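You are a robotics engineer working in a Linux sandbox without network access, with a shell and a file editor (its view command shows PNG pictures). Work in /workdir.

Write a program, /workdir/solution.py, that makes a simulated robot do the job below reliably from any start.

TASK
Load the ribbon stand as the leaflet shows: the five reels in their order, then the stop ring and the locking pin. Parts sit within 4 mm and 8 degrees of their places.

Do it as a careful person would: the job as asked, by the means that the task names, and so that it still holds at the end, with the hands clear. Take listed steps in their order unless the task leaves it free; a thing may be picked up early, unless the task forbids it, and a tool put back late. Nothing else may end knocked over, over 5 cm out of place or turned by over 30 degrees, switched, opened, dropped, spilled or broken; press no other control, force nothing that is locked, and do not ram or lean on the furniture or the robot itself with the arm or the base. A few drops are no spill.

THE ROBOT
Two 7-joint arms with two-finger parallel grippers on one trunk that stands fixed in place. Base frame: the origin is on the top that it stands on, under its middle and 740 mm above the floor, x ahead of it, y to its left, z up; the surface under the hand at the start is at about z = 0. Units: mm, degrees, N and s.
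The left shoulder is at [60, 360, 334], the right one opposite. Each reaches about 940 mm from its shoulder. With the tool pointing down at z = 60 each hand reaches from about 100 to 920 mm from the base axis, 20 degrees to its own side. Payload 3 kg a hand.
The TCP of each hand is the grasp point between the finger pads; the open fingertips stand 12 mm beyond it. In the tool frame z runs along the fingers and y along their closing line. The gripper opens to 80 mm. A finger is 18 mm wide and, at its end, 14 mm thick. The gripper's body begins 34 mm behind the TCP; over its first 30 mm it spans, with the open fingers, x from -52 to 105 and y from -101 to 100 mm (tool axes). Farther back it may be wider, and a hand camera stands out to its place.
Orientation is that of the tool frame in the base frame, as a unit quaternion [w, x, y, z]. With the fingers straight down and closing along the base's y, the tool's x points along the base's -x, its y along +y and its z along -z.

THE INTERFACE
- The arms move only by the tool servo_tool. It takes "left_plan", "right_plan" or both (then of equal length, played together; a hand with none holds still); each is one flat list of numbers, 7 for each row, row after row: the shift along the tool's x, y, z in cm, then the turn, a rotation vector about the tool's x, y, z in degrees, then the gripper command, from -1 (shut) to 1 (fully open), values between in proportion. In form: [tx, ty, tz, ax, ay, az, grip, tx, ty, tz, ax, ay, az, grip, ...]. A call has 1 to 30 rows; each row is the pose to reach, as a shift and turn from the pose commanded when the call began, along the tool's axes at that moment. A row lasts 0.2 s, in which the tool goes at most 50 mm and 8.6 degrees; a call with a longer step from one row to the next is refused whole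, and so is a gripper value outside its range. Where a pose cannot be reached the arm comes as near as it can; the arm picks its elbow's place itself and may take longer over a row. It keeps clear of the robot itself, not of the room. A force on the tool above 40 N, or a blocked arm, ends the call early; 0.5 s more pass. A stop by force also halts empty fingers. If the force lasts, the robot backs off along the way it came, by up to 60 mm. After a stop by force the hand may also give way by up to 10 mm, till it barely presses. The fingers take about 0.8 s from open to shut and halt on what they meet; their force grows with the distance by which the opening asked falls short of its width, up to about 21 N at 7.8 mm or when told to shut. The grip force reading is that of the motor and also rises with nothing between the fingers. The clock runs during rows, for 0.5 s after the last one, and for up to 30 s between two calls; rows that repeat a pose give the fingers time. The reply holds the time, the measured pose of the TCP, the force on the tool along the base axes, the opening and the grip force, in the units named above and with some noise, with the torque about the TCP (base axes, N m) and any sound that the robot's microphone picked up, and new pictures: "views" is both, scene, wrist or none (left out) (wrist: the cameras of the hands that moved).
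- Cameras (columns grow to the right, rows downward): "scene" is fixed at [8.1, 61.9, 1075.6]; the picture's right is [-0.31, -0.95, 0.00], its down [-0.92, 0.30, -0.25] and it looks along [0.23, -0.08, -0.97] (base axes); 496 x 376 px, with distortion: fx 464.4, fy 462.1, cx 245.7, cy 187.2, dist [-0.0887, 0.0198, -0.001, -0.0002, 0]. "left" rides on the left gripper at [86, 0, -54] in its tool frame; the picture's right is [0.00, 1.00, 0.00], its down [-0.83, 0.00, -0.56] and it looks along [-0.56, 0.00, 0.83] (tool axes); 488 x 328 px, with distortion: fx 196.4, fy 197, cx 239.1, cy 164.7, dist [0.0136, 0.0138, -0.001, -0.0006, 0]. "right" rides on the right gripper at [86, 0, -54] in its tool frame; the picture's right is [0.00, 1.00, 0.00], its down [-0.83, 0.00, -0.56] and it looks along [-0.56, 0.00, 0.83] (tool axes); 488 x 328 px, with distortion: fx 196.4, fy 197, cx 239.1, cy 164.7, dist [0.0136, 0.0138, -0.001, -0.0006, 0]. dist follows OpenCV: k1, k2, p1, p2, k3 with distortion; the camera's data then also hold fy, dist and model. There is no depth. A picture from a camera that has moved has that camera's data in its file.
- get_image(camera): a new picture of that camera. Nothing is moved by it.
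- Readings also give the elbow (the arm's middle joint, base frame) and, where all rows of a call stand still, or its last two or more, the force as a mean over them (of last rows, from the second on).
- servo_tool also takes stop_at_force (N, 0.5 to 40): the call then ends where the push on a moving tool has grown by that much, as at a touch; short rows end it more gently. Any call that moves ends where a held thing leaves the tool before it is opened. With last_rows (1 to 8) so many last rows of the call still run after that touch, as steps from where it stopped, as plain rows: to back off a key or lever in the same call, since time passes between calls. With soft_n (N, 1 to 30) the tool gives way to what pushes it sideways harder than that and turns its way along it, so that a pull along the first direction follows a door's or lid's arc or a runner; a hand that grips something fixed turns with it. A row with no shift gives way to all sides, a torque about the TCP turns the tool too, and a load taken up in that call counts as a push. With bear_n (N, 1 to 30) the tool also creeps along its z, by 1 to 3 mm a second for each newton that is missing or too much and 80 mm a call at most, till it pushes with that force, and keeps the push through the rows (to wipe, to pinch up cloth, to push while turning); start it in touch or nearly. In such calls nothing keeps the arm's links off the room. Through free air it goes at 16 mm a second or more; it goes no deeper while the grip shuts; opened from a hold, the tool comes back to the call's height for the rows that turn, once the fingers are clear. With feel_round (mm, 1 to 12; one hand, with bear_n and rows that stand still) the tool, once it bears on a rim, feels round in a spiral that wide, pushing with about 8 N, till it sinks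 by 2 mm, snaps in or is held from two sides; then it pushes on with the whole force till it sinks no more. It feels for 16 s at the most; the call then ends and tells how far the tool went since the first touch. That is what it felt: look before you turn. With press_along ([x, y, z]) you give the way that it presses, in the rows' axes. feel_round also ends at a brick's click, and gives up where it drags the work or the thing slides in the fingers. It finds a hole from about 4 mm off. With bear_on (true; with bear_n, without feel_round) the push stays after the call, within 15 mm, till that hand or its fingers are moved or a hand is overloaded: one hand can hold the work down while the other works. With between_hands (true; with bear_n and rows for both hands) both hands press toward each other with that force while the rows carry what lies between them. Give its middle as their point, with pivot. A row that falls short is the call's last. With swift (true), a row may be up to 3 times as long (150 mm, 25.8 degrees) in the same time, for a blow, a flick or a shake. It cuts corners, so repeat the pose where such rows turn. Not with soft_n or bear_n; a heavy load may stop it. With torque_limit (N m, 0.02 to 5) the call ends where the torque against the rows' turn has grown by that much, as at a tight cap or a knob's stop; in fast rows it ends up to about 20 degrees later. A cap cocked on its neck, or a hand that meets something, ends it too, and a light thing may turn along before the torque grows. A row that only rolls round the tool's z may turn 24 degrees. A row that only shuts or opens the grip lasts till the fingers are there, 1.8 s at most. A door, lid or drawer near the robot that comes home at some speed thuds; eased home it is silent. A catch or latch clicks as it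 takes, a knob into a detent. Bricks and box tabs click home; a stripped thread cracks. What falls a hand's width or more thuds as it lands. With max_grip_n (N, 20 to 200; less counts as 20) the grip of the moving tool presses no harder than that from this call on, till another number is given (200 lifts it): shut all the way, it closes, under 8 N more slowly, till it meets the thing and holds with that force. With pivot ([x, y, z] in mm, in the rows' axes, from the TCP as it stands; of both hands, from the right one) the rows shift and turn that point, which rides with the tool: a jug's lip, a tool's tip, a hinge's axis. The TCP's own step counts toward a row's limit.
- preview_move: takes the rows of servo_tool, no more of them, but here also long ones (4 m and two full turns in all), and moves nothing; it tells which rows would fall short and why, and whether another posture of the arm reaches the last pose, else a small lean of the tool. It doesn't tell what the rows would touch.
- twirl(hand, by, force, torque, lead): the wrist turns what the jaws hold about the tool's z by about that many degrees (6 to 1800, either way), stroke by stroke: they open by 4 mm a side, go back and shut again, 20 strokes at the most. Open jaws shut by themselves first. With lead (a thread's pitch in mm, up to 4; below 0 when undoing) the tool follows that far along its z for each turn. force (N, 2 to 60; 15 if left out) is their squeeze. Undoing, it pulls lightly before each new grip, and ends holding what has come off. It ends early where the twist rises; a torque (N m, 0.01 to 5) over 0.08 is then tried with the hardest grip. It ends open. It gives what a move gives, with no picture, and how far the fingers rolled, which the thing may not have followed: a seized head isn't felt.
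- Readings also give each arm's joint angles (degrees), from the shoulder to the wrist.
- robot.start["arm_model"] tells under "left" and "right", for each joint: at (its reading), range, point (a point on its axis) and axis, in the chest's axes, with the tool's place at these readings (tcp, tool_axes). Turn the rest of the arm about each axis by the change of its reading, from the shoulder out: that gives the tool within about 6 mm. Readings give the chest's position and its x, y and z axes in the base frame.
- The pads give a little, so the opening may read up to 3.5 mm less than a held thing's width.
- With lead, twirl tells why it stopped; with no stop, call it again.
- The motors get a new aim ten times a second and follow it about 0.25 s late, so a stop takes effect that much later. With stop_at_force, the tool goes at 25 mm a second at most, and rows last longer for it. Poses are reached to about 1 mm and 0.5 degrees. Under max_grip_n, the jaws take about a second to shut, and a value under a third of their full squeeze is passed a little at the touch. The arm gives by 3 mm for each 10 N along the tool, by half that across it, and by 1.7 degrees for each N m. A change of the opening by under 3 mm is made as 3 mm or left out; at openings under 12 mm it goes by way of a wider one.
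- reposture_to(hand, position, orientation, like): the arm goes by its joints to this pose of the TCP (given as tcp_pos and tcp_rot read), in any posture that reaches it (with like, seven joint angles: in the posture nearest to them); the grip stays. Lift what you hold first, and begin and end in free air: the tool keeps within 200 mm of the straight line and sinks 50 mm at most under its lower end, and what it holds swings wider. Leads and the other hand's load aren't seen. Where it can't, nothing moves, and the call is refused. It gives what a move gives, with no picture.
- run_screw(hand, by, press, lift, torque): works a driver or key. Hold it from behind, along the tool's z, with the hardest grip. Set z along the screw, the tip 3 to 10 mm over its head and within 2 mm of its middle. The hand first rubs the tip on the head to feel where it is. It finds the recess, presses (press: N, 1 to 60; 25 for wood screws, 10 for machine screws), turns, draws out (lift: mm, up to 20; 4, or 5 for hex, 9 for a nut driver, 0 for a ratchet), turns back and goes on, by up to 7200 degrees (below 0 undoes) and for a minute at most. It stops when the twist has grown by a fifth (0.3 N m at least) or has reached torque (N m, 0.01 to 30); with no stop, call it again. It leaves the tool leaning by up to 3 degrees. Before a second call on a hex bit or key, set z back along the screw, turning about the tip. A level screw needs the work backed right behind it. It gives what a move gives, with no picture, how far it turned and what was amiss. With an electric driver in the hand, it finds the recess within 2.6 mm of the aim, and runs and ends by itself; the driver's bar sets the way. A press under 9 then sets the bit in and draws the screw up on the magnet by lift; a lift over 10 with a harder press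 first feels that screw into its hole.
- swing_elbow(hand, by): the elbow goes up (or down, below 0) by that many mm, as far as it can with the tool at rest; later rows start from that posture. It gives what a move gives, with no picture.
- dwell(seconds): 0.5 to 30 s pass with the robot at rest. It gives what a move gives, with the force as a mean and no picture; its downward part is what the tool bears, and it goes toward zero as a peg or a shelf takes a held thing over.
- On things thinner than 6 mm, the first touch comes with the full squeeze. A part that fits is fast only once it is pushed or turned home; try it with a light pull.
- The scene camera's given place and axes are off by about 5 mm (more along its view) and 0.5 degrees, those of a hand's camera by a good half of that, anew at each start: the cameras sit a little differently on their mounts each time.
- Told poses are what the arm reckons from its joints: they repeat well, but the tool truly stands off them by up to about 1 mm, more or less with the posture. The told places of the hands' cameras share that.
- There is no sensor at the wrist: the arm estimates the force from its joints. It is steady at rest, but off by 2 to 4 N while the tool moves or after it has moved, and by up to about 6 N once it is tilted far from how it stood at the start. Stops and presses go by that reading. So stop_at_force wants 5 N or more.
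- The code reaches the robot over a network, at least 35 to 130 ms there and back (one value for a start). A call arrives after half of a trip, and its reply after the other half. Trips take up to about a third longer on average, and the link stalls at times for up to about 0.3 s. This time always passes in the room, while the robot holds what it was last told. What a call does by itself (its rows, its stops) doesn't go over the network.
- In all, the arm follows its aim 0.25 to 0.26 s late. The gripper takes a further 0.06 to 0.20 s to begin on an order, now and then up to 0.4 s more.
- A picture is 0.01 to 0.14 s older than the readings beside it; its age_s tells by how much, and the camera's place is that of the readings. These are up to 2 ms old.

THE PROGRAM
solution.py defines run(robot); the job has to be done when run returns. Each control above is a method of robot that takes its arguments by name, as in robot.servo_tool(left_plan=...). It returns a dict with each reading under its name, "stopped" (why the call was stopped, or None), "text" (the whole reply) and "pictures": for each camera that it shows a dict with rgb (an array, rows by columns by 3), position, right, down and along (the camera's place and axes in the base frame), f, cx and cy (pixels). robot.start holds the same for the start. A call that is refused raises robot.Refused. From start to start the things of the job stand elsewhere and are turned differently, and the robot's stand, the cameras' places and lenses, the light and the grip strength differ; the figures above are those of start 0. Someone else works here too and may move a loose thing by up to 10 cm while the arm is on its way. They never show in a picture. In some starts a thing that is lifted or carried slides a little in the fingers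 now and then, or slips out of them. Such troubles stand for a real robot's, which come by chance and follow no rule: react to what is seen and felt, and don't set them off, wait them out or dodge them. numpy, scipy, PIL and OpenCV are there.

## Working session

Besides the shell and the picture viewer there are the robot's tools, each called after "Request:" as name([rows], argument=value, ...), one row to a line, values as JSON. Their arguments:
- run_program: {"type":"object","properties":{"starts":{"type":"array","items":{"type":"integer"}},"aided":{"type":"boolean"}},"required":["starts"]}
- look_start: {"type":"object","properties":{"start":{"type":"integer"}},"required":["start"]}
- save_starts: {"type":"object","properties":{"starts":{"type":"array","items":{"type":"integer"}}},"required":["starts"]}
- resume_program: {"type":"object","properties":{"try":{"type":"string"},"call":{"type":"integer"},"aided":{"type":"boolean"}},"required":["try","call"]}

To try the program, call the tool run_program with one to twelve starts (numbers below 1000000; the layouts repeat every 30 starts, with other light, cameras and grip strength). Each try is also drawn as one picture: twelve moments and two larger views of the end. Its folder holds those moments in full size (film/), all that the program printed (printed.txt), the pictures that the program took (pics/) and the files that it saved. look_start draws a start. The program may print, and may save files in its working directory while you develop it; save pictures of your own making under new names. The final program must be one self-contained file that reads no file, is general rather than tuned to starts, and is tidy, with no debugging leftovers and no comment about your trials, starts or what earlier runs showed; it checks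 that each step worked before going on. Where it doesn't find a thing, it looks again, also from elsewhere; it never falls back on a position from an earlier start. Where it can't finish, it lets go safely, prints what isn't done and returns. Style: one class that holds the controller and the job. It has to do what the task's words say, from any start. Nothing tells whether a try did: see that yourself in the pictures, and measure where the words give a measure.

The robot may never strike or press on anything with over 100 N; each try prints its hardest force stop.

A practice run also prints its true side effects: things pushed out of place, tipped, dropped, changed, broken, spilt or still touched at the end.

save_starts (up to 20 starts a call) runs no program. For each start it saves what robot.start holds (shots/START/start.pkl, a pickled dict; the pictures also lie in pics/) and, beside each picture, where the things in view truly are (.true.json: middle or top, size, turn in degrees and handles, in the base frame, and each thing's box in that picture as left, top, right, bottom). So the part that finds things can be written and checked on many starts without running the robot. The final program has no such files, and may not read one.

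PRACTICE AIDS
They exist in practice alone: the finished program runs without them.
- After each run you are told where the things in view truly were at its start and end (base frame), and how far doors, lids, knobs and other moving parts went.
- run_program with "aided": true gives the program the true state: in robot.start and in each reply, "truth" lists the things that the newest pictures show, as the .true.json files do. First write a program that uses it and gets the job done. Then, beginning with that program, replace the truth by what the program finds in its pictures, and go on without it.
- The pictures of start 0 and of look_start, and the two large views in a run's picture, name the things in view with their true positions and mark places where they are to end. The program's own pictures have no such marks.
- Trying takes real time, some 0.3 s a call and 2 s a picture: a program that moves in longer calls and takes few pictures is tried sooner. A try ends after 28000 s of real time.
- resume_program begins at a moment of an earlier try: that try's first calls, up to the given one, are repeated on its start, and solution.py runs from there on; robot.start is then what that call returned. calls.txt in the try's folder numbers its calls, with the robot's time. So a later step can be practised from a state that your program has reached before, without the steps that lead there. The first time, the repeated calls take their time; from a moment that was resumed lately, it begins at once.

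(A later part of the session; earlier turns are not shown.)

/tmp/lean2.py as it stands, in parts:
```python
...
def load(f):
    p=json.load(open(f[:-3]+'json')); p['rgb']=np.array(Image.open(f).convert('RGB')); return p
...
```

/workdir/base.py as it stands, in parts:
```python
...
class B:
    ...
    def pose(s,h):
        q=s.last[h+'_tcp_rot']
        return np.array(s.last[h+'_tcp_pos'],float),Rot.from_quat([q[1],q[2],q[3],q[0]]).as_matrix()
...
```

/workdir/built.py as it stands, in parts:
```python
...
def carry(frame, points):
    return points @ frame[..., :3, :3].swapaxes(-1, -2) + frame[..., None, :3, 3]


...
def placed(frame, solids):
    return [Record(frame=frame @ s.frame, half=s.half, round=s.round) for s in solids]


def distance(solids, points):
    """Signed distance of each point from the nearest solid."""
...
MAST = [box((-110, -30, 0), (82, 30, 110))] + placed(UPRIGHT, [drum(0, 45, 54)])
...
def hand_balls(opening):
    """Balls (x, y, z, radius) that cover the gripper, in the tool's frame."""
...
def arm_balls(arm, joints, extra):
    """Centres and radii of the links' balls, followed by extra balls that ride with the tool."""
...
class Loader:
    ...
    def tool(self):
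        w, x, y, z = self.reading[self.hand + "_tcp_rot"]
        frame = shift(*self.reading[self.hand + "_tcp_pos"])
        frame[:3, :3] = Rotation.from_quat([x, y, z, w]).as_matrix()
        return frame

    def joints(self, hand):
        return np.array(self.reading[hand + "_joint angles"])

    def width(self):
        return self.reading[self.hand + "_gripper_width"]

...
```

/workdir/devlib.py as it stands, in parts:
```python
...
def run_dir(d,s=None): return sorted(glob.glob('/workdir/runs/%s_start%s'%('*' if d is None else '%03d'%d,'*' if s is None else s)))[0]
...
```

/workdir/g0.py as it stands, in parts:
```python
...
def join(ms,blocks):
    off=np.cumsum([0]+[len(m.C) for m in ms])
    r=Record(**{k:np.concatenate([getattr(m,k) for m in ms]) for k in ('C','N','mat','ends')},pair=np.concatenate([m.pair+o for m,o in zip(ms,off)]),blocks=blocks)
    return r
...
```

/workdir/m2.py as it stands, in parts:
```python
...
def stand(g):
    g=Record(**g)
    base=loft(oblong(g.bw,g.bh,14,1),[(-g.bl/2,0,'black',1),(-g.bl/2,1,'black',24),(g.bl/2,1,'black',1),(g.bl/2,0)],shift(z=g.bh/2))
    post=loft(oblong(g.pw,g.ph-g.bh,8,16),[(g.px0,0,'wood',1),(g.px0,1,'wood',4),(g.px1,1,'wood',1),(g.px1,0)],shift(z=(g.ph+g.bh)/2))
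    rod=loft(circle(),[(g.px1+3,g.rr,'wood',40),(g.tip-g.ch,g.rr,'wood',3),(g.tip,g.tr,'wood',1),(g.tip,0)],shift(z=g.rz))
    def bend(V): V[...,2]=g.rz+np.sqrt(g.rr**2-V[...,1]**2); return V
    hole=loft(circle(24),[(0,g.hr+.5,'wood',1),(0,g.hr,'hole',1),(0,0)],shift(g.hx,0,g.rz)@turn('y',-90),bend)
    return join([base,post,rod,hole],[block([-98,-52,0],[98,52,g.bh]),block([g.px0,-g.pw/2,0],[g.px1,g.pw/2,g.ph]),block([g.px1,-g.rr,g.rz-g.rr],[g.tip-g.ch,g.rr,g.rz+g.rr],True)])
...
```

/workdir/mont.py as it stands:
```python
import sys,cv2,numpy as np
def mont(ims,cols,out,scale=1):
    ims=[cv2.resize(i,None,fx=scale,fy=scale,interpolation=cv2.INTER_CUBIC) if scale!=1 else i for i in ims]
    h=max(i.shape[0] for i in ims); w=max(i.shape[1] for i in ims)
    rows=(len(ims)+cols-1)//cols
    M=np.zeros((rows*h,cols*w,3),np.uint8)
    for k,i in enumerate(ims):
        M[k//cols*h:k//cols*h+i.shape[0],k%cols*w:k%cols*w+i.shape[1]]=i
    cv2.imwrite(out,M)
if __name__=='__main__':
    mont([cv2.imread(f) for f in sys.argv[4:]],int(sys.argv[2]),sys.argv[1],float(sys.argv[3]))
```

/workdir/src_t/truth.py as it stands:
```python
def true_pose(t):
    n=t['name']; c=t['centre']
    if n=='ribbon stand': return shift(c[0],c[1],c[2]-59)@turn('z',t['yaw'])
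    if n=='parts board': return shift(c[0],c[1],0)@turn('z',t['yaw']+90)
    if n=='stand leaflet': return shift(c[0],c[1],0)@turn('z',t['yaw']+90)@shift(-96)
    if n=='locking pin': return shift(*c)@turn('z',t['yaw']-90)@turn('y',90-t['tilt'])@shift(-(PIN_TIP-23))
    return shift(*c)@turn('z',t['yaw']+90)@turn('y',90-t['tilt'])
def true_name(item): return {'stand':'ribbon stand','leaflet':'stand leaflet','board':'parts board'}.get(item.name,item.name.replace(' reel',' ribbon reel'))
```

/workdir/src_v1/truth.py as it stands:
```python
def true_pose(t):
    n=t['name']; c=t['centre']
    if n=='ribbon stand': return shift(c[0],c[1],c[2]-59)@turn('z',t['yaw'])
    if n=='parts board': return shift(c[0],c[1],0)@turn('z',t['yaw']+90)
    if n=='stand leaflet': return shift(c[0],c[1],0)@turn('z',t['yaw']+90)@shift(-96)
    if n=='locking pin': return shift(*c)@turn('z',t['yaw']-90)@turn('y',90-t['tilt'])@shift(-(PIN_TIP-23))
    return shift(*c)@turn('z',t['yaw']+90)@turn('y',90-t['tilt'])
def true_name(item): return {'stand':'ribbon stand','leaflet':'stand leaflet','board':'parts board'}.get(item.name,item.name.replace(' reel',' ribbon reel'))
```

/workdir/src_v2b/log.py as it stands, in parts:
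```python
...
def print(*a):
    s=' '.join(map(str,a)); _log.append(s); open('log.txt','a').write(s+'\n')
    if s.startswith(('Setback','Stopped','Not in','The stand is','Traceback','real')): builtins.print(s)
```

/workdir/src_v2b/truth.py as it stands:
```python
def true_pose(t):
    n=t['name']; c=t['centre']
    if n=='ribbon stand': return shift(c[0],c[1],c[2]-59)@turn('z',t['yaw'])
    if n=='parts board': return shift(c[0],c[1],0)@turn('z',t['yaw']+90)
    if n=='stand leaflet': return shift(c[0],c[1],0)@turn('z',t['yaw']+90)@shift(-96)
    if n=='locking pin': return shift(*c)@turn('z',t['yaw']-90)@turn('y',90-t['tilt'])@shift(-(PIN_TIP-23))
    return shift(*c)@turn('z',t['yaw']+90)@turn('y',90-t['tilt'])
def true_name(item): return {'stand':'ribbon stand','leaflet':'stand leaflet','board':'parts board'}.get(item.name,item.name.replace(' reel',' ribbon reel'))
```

View /workdir/v/stuck.png

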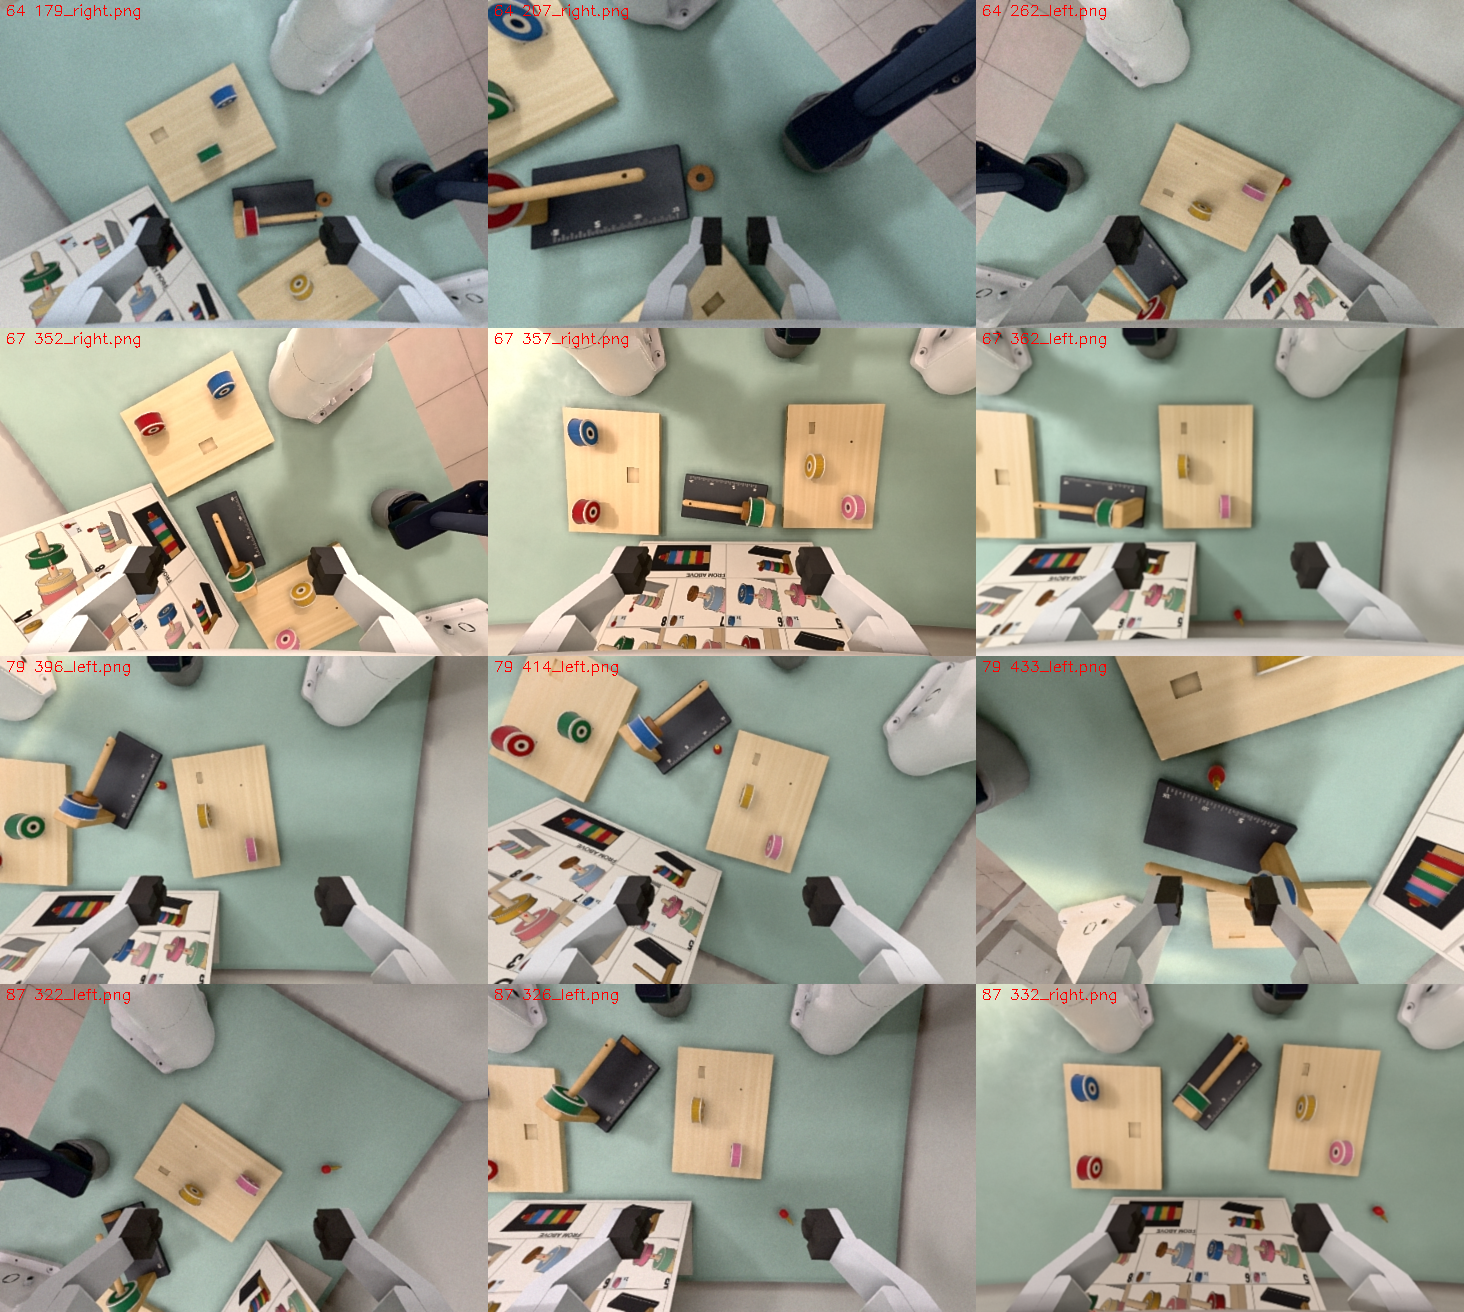

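```bash
cd /workdir; cat > z8.py <<'EOF'
from devlib import *
import re
np.set_printoptions(suppress=True,linewidth=190,precision=1)
for d,s in ((69,87),(69,70),(69,64),(66,43)):
    path=run_dir(d,s); st,C=pickle.load(open(path+'/calls.pkl','rb')); S=pickle.load(open(path+'/states.pkl','rb')); lines=open(path+'/log.txt').read().splitlines()
    for i,l in enumerate(lines):
        if 'met something' in l or 'fell short' in l:
            c=int(re.findall(r'\[(\d+)\]',' '.join(x[:12] for x in lines[i-3:i]))[-1]); k=min(x for x in S if x>=c)
            L=Loader(Record(start=st,Refused=KeyError)); vars(L).update(S[k]); r=C[c-1][2]
            if 'left_tcp_pos' not in r: r=C[c][2]
            L.reading=r; T=L.tool(); B=hand_balls(L.width()); P=carry(T,B[:,:3]); part=next(p for p in L.parts if not p.home)
            print(s,c,l[9:45],'|',lines[i-1].strip()[:70],'tool',T[:3,3],'z',T[:3,2]*10,'x',T[:3,0]*10,'part',part.pose[:3,3],part.pose[:3,0]*10)
            for name,sol in (('table',L.fixed[:1]),('mast',MAST),('bases',L.fixed[4:]),('stand',placed(L.stand.pose,L.stand.solids)),('boards',[x for b in L.boards for x in placed(b.pose,b.solids)]),('part',placed(part.pose,part.solids))):
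                g=distance(sol,P)-B[:,3]; j=g.argmin()
                ce,ra=arm_balls(L.arms[L.hand],L.joints(L.hand),B[:0]); ga=(distance(sol,ce)-ra)[6:]
                if min(g[j],ga.min())<14: print('      ',name,'%.1f'%g[j],B[j],'arm %.1f ball %d'%(ga.min(),ga.argmin()+6))
            print('       text:',[x for x in r['text'].splitlines() if 'force' in x or 'moment' in x][:0], np.array(r[L.hand+'_ft_force']),np.array(r[L.hand+'_moment']))
EOF
python3 z8.py
```

```text
87 55 the hand met something on its way t1 | [55] glide STOP left [-0.4  0.2 -1.4] force [0.  0.4 2. ] tool [221.9 -63.1  25.4] z [ -0.   -0.4 -10. ] x [ 8.2  5.7 -0.2] part [221.5 -62.9  23. ] [-2.6 -3.  -9.2]
       table 11.7 [  9.  -50.4  12.    0. ] arm 112.0 ball 16
       stand 2.7 [-9.  36.4 12.   0. ] arm 38.9 ball 16
       part 7.3 [  0.  -36.4  -8.    0. ] arm 68.7 ball 16
       text: [] [0.  0.4 2. ] [-0.1  0.1  0.3]
87 63 the hand met something on its way t1 | [63] glide STOP left [-0.4  0.2 -2.1] force [-0.2 -0.1  2. ] tool [221.9 -63.   26.7] z [ -0.7  -0.5 -10. ] x [ 7.8  6.2 -0.9] part [221.5 -62.8  23.1] [-2.6 -2.9 -9.2]
       table 13.5 [ 9.  50.4 12.   0. ] arm 113.0 ball 16
       stand 2.6 [-20.  90. -45.  15.] arm 44.2 ball 16
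       part 7.3 [  0.  -36.4  -8.    0. ] arm 71.3 ball 16
       text: [] [-0.2 -0.1  2. ] [-0.1 -0.   0.2]
87 74 the hand met something on its way t2 | [74] glide STOP left [-0.  -0.2 -1. ] force [ 0.1 -2.   2.7] tool [221.5 -61.5  28.1] z [-3.  -1.6 -9.4] x [ 8.3  4.4 -3.4] part [221.5 -61.7  23.1] [-2.4 -2.9 -9.3]
       table 13.5 [  9. -51.  12.   0.] arm 107.2 ball 16
       stand 2.1 [ 9. 51. 12.  0.] arm 68.6 ball 16
       part 7.6 [ 0. 37. 12.  0.] arm 78.0 ball 16
       text: [] [ 0.1 -2.   2.7] [ 0.3 -0.  -0. ]
87 85 the hand met something on its way t2 | [85] glide STOP left [-0.3 -0.3 -1.4] force [-0.2  0.   2.2] tool [222.  -62.5  26.3] z [ -0.8  -0.6 -10. ] x [ 7.7  6.3 -1. ] part [221.7 -62.8  23.4] [-2.5 -2.9 -9.2]
       table 13.1 [ 9.  50.4 12.   0. ] arm 112.9 ball 16
       stand 2.9 [-9.  50.4 12.   0. ] arm 45.6 ball 16
       part 7.8 [ 0.  36.4 12.   0. ] arm 71.5 ball 16
       text: [] [-0.2  0.   2.2] [-0.2 -0.1  0.1]
70 223 the hand met something on its way t6 | [223] glide STOP left [-1.7 -1.6 -1.2] force [1.4 1.6 0.6] tool [183.3 -56.8  28.7] z [-6.  -5.6 -5.8] x [-4.2 -4.   8.2] part [177.2 -62.5  19.5] [ -0.  -0. -10.]
       table 9.3 [-42.   0. -55.  17.] arm 54.9 ball 16
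       stand 2.4 [ -9. -40.  12.   0.] arm 57.5 ball 16
       boards 13.4 [-20.  72. -45.  15.] arm 42.1 ball 16
       part 8.0 [  0.  -25.9  12.    0. ] arm 81.2 ball 16
       text: [] [1.4 1.6 0.6] [0.2 0.2 0.2]
64 77 the hand fell short of its goal t176 | [77] text: ['right hand out of reach, approached as far as the arm can tool [374.  359.3 103.1] z [-2.7  0.1 -9.6] x [-6.6 -7.4  1.7] part [360.5 365.4  28.5] [-6.9 -7.2  0. ]
       text: [] [ 0.  -1.   0.6] [-0.  -0.1 -0.1]
43 22 before) the hand met something on it | [22] glide STOP left [-0.6 -0.7 -1.5] force [-0.4 -0.6  0.3] tool [314.   91.3  32.4] z [  0.  -0. -10.] x [-10.   0.  -0.] part [313.4  90.6  30.9] [-10.  -0.   0.]
       boards 4.4 [  9. -40.  12.   0.] arm 103.5 ball 16
       part 7.3 [  0.  -26.1   2.    0. ] arm 70.6 ball 16
       text: [] [-0.4 -0.6  0.3] [ 0.1  0.1 -0.1]
```

```bash
cd /workdir && ls && cat mk.py && wc -l src/*.py && cat ed.py
```

```text
__pycache__
base.py
built.py
bundle.pkl
bundle.py
c1.py
c2.py
cams.pkl
cmpf.py
colours.npy
d1.py
d2.py
d3.py
d4.py
d5.py
d6.py
devlib.py
ed.py
ex1.py
ex2.py
ex3.py
f1.txt
f1_old.txt
f2.txt
f2_old.txt
feas.py
feas2.py
final_v1.py
final_v2.py
g0.py
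k0.py
lg.sh
m1.py
m2.py
m3.py
mc1.py
mc2.py
mc3.py
mc4.py
mc5.py
mc6.py
mc7.py
mc8.py
mk.py
mont.py
offl.py
ortho.py
p1.py
p2.py
p3.py
p4.py
p5.py
p6.py
pics
probe.txt
q1.py
q2.py
q3.py
q4.py
q5.py
q6.py
q7.py
q8.py
r1.py
r2.py
r3.py
r4.py
r5.py
r6.py
r7.py
r8.py
resume.txt
runs
s1.py
s2.py
s3.py
s4.py
s5.py
s6.py
s7.py
s8.py
shots
solution.py
src
src_bak27
src_bak31
src_bak39
src_old
src_t
src_v1
src_v2
src_v2b
start0
t1.py
t10.py
t2.py
t3.py
t4.py
t5.py
t6.py
t7.py
t8.py
t9.py
truth30.pkl
u1.py
u2.py
u3.py
u4.py
u5.py
u6.py
u7.py
u8.py
u9.py
v
w1.py
w2.py
w3.py
w4.py
w5.py
w6.py
w7.py
y1.py
y2.py
y3.py
y4.py
y5.py
z1.py
z2.py
z3.py
z4.py
z5.py
z6.py
z7.py
z8.py
import sys,os
s=''.join(open(f'/workdir/src/{f}.py').read() for f in 'a_space b_shapes c_vision d_arm e_job f_job g_job'.split()+sys.argv[1:] if os.path.exists(f'/workdir/src/{f}.py'))
if not sys.argv[1:]: s=''.join(l for l in s.splitlines(True) if '# DEV' not in l)
compile(s,'solution','exec'); open('/workdir/solution.py','w').write(s); print(len(s.splitlines()),'lines')
   129 src/a_space.py
   133 src/b_shapes.py
   257 src/c_vision.py
   143 src/d_arm.py
    32 src/drops.py
   451 src/e_job.py
   192 src/f_job.py
    21 src/fake.py
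    29 src/flat.py
   253 src/g_job.py
    68 src/log.py
    15 src/resume.py
    30 src/spy.py
     9 src/truth.py
    12 src/x1.py
    32 src/x2.py
    20 src/x3.py
    23 src/x4.py
    31 src/x5.py
    13 src/x6.py
    19 src/x7.py
    21 src/x8.py
    18 src/x9.py
  1951 total
def sub(f,a,b):
    p=f'/workdir/src/{f}.py'; s=open(p).read(); assert s.count(a)==1,(f,a,s.count(a)); open(p,'w').write(s.replace(a,b))
```

```bash
cd /workdir && cat src/a_space.py src/b_shapes.py
```

```text
"""Load the ribbon stand: five reels in the leaflet's order, the stop ring, the locking pin.

The hand cameras find each thing by fitting a model of it to colours and edges. Grips and
arm postures are chosen against a model of the room. Units are mm, degrees and N.
"""
import itertools
from types import SimpleNamespace as Record

import cv2
import numpy as np
from scipy.spatial.transform import Rotation

inv = np.linalg.inv
norm = np.linalg.norm


# ---------------------------------------------------------------- frames and solids

def nudge(step):
    """The frame(s) for a shift and a rotation vector, six numbers each."""
    step = np.asarray(step, float)
    frame = np.zeros(step.shape[:-1] + (4, 4))
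    spin = Rotation.from_rotvec(step[..., 3:].reshape(-1, 3), degrees=True)
    frame[..., :3, :3] = spin.as_matrix().reshape(step.shape[:-1] + (3, 3))
    frame[..., :3, 3] = step[..., :3]
    frame[..., 3, 3] = 1
    return frame


def step_between(start, end):
    """The shift and rotation vector from start to end, in the axes of start."""
    frame = inv(start) @ end
    spin = Rotation.from_matrix(frame[..., :3, :3].reshape(-1, 3, 3)).as_rotvec(degrees=True)
    return np.concatenate([frame[..., :3, 3], spin.reshape(frame.shape[:-2] + (3,))], -1)


def shift(x=0.0, y=0.0, z=0.0):
    frame = np.eye(4)
    frame[:3, 3] = x, y, z
    return frame


def turn(axis, degrees):
    frame = np.eye(4)
    i, j = {"x": (1, 2), "y": (2, 0), "z": (0, 1)}[axis]
    c, s = np.cos(np.radians(degrees)), np.sin(np.radians(degrees))
    frame[i, i], frame[i, j], frame[j, i], frame[j, j] = c, -s, s, c
    return frame


def carry(frame, points):
    return points @ frame[..., :3, :3].swapaxes(-1, -2) + frame[..., None, :3, 3]


def heading(frame):
    return np.degrees(np.arctan2(frame[1, 0], frame[0, 0]))


def levelled(frame):
    """The frame rolled about its x until its y is level."""
    rise = np.degrees(np.arcsin(np.clip(frame[2, 0], -1, 1)))
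    return shift(*frame[:3, 3]) @ turn("z", heading(frame)) @ turn("y", -rise)


def grounded(frame):
    """The frame set flat on the table."""
    return shift(*frame[:2, 3]) @ turn("z", heading(frame))


def aimed(frame, axis):
    """The frame turned the shortest way until its x lies along the axis."""
    old, new = frame[:3, 0], np.divide(axis, norm(axis))
    normal = np.cross(old, new)
    angle = np.degrees(np.arctan2(norm(normal), old @ new))
    return frame @ nudge(np.r_[0, 0, 0, normal @ frame[:3, :3] * angle / max(norm(normal), 1e-9)])


def raised(frame, height):
    return shift(z=max(0.0, height - frame[2, 3])) @ frame


def box(low, high):
    low, high = np.array(low, float), np.array(high, float)
    return Record(frame=shift(*(low + high) / 2), half=(high - low) / 2, round=False)


def drum(start, end, radius):
    """A cylinder along x."""
    return Record(frame=shift((start + end) / 2), half=np.array([(end - start) / 2, radius, radius]), round=True)


def placed(frame, solids):
    return [Record(frame=frame @ s.frame, half=s.half, round=s.round) for s in solids]


def distance(solids, points):
    """Signed distance of each point from the nearest solid."""
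    nearest = np.full(points.shape[:-1], np.inf)
    for solid in solids:
        x, y, z = np.moveaxis(np.abs((points - solid.frame[:3, 3]) @ solid.frame[:3, :3]), -1, 0)
        if solid.round:
            over = np.stack([x - solid.half[0], np.hypot(y, z) - solid.half[1]])
        else:
            over = np.stack([x - solid.half[0], y - solid.half[1], z - solid.half[2]])
        outside = np.sqrt((np.maximum(over, 0) ** 2).sum(0))
        nearest = np.minimum(nearest, outside + np.minimum(over.max(0), 0))
    return nearest


def first_hit(solids, eye, rays, shrink=0.0):
    """How many ray lengths from the eye each ray meets a solid."""
    nearest = np.full(rays.shape[:-1], np.inf)
    for solid in solids:
        half = solid.half - shrink
        origin = (eye - solid.frame[:3, 3]) @ solid.frame[:3, :3]
        way = np.moveaxis(rays @ solid.frame[:3, :3], -1, 0) + 1e-9
        middle = [-o / w for o, w in zip(origin, way)]
        span = [h / np.abs(w) for h, w in zip(half, way)]
        if solid.round:
            square = way[1] ** 2 + way[2] ** 2
            mid = -(origin[1] * way[1] + origin[2] * way[2]) / square
            chord = mid ** 2 - (origin[1] ** 2 + origin[2] ** 2 - half[1] ** 2) / square
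            middle[1:], span[1:] = [mid], [np.sign(chord) * np.sqrt(np.abs(chord))]
        enter = np.max(np.subtract(middle, span), 0)
        leave = np.min(np.add(middle, span), 0)
        nearest = np.minimum(nearest, np.where((enter < leave) & (enter > 0), enter, np.inf))
    return nearest


# ---------------------------------------------------------------- the things

RED, GOLD, GREEN, PINK, BLUE, BROWN, BRASS, WOOD, PLY, BLACK, PAPER, WHITE, TABLE, UNSEEN = range(14)
SHADES = {      # hue and its play; least and greatest saturation; least and greatest brightness
    RED: (2, 12, 0.36, 2, 30, 300), GOLD: (43.5, 7.5, 0.44, 2, 55, 300), GREEN: (125, 45, 0.22, 2, 22, 300),
    PINK: (344, 14, 0.17, 0.7, 45, 300), BLUE: (212, 18, 0.18, 2, 30, 300), BROWN: (30, 6, 0.47, 2, 30, 300),
    BRASS: (55, 18, 0.36, 2, 30, 300), WOOD: (35, 6, 0.38, 0.68, 60, 300), PLY: (36, 10, 0.19, 0.4, 70, 300),
    BLACK: (0, 999, -1, 0.33, -50, 95), PAPER: (25, 45, -1, 0.16, 130, 300), WHITE: (0, 999, -1, 0.45, 45, 300),
    TABLE: (138, 32, 0.06, 0.24, 45, 300)}
REELS = {"red": (RED, 26), "gold": (GOLD, 20), "green": (GREEN, 26), "pink": (PINK, 20), "blue": (BLUE, 26)}
POST_FACE, ROD_TIP, CROSS_HOLE = -75.0, 79.2, 64.2      # along the stand, from its middle
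ROD_HEIGHT, ROD_RADIUS, BORE = 95.15, 6.15, 6.33
PIN_SHOULDER, PIN_TIP = 25.1, 36.5                      # along the pin, from the middle of its head


def circle(count=48):
    angles = np.arange(count) * 2 * np.pi / count
    return np.c_[np.cos(angles), np.sin(angles)]


def oblong(width, height, across, upward):
    corners = np.array([[1, -1], [1, 1], [-1, 1], [-1, -1], [1, -1]]) * [width / 2, height / 2]
    counts = (upward, across, upward, across)
    return np.concatenate([np.linspace(a, b, n, endpoint=False) for a, b, n in zip(corners, corners[1:], counts)])


def loft(section, profile, frame=np.eye(4)):
    """Sweep a section along x. A profile row is: x, scale, colour of the next band, its divisions."""
    bands = list(zip(profile, profile[1:]))
    rows = np.vstack([np.linspace(a[:2], b[:2], a[3], endpoint=False) for a, b in bands] + [profile[-1][:2]])
    along = np.broadcast_to(rows[:, None, :1], (len(rows), len(section), 1))
    here = carry(frame, np.concatenate([along, rows[:, None, 1:] * section], -1))
    there = np.roll(here, -1, 1)
    index = np.arange((len(rows) - 1) * len(section)).reshape(-1, len(section))
    return dict(
        centres=((here[:-1] + here[1:] + there[:-1] + there[1:]) / 4).reshape(-1, 3),
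        areas=(np.cross(there[:-1] - here[1:], there[1:] - here[:-1]) / 2).reshape(-1, 3),
        colours=np.repeat([a[2] for a, _ in bands for _ in range(a[3])], len(section)),
        edges=np.vstack([np.stack([here[1:-1], there[1:-1]], 2), np.stack([there[:-1], there[1:]], 2)]).reshape(-1, 2, 3),
        sides=np.vstack([np.stack([index[:-1], index[1:]], 2), np.stack([index, np.roll(index, -1, 1)], 2)]).reshape(-1, 2))


def thing(name, colour, meshes, solids, **facts):
    """A model: faces with outward area vectors, the edges between them, and evenly spread spots."""
    mesh = {key: np.concatenate([m[key] for m in meshes]) for key in meshes[0]}
    firsts = np.cumsum([0] + [len(m["centres"]) for m in meshes])
    mesh["sides"] = np.concatenate([m["sides"] + first for m, first in zip(meshes, firsts)])
    total = np.cumsum(norm(mesh["areas"], axis=1) * (mesh["colours"] != UNSEEN))
    spots = np.searchsorted(total, (np.arange(1, 301) * 0.618034) % 1 * total[-1])
    return Record(name=name, colour=colour, solids=solids, spots=spots, surface=total[-1],
                  pose=None, is_part="width" in facts, on_rod=False, home=False, **mesh, **facts)


def uncovered(item, frame, solids):
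    """A model's mesh at this frame, without what the solids cover."""
    centres, areas = carry(frame, item.centres), item.areas @ frame[:3, :3].T
    bare = distance(solids, centres + 2 * areas / (norm(areas, axis=1, keepdims=True) + 1e-9)) > 0
    kept = bare[item.sides].all(1)
    return dict(centres=centres, areas=areas, colours=np.where(bare, item.colours, UNSEEN),
                edges=carry(frame, item.edges[kept]), sides=item.sides[kept])


def joined(base, part, frame):
    """One model of a thing and a part that sits on it at this frame."""
    added = placed(frame, part.solids)
    whole = thing(base.name, base.colour, [uncovered(base, np.eye(4), added), uncovered(part, frame, base.solids)],
                  base.solids + added)
    whole.pose = base.pose
    return whole


def reel(name):
    colour, width = REELS[name]
    a, b, rim, label = width / 2 + 0.1, width / 2 - 1.55, 27.85, 23.8
    profile = [(a, BORE, UNSEEN, 1), (-a, BORE, WHITE, 2), (-a, 11.95, colour, 3), (-a, label, WHITE, 1), (-a, rim, WHITE, 1),
               (-b, rim, WHITE, 1), (-b, 26.3, colour, 6), (b, 26.3, WHITE, 1), (b, rim, WHITE, 1), (a, rim, WHITE, 1),
               (a, label, colour, 3), (a, 11.95, WHITE, 2), (a, BORE, UNSEEN, 1), (a - 0.01, BORE)]
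    solids = [drum(-a, a, 26.4), drum(-a, -b, 28), drum(b, a, 28)]
    return thing(name + " reel", colour, [loft(circle(), profile)], solids, width=width, radius=28.0)


def stop_ring():
    profile = [(6, BORE, UNSEEN, 1), (-6, BORE, BROWN, 4), (-6, 17, BROWN, 1), (-5, 17.9, BROWN, 4),
               (5, 17.9, BROWN, 1), (6, 17, BROWN, 4), (6, BORE, UNSEEN, 1), (5.99, BORE)]
    return thing("stop ring", BROWN, [loft(circle(), profile)], [drum(-6, 6, 18)], width=12, radius=18.0)


def locking_pin():
    profile = [(-9.5, 0, RED, 2), (-9.5, 5.25, RED, 3), (-5.5, 9.9, RED, 5), (5.5, 9.9, RED, 3), (9.6, 5.55, RED, 1),
               (9.6, 3.87, BRASS, 12), (PIN_SHOULDER, 3.87, BRASS, 1), (PIN_SHOULDER, 2.1, BRASS, 6),
               (PIN_TIP - 2, 2.1, BRASS, 2), (PIN_TIP, 1, BRASS, 1), (PIN_TIP, 0)]
    solids = [drum(-9.5, 9.6, 5.7), drum(-5.5, 5.5, 10), drum(5, PIN_SHOULDER, 3.9), drum(PIN_SHOULDER, PIN_TIP - 1, 2.1)]
    return thing("locking pin", RED, [loft(circle(32), profile)], solids, width=19, radius=10.0)


def ribbon_stand():
    base = loft(oblong(102.8, 12, 14, 1), [(-97.7, 0, BLACK, 3), (-97.7, 1, BLACK, 24), (97.7, 1, BLACK, 3), (97.7, 0)], shift(z=6))
    post = loft(oblong(42, 104, 8, 16), [(-94.4, 0, WOOD, 4), (-94.4, 1, WOOD, 4), (-76.2, 1, WOOD, 4), (-76.2, 0)], shift(z=64))
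    rod = loft(circle(), [(POST_FACE + 3, ROD_RADIUS, WOOD, 50), (ROD_TIP - 4.3, ROD_RADIUS, WOOD, 3),
                          (ROD_TIP, 3.6, WOOD, 1), (ROD_TIP, 0)], shift(z=ROD_HEIGHT))
    hole = loft(circle(24), [(0, 2.6, WOOD, 1), (0, 2.25, UNSEEN, 1), (0, 0)],
                shift(CROSS_HOLE, 0, ROD_HEIGHT + ROD_RADIUS - 0.2) @ turn("y", -90))
    solids = [box((-97.7, -51.5, 0), (97.7, 51.5, 12)), box((-94.4, -21, 0), (-76.2, 21, 116))]
    solids += placed(shift(z=ROD_HEIGHT), [drum(POST_FACE, ROD_TIP - 3, ROD_RADIUS)])
    return thing("stand", BLACK, [base, post, rod, hole], solids)


def parts_board():
    slab = loft(oblong(210, 280, 20, 26), [(0, 0, UNSEEN, 1), (0, 1, PLY, 1), (16, 1, PLY, 12), (16, 0)],
                turn("z", 90) @ turn("y", -90) @ turn("x", 90))
    return thing("board", PLY, [slab], [box((-140, -105, 0), (140, 105, 16))])


# In the leaflet's frame: its sheet, with x up from the lower edge and z out of it, and the berth that the arms give it.
SHEET = turn("y", -55)
BERTH = placed(SHEET, [box((40, -213, -30), (322, 213, 3)), box((130, -224, -44), (336, 224, 14))])


def leaflet():
    sheet = loft(oblong(420, 322, 30, 24), [(-2, 1, UNSEEN, 1), (0, 1, PAPER, 12), (0, 0)], SHEET @ shift(161) @ turn("y", -90))
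    solids = placed(SHEET, [box((0, -210, -30), (322, 210, 0))]) + [box((100, -210, 0), (190, 210, 135))]
    return thing("leaflet", PAPER, [sheet], solids)


def finger_pads(opening):
    """The clear edges of the two black pads in the tool's frame, as a model whose every edge is a contour."""
    lines = [((8.83, 1.5, 9.5), (8.83, 8.3, 9.5), 4), ((8.83, 9.3, 8.2), (8.83, 9.41, -4.6), 8),
             ((6.9, 7.62, -6.21), (-5.5, 7.58, -6.21), 6), ((-7.11, 1.5, -6.21), (-7.11, 6.6, -6.21), 4)]
    chains = [np.linspace(start, end, count + 1) + [0, opening / 2, 0] for start, end, count in lines]
    edges = np.concatenate([np.stack([chain[:-1], chain[1:]], 1) * [1, side, 1] for chain in chains for side in (1, -1)])
    return Record(edges=edges, sides=np.tile([0, 1], (len(edges), 1)), centres=np.zeros((2, 3)),
                  areas=np.array([[1, 0, 0], [-1, 0, 0]]), colours=np.array([BLACK, BLACK]), solids=[])
```

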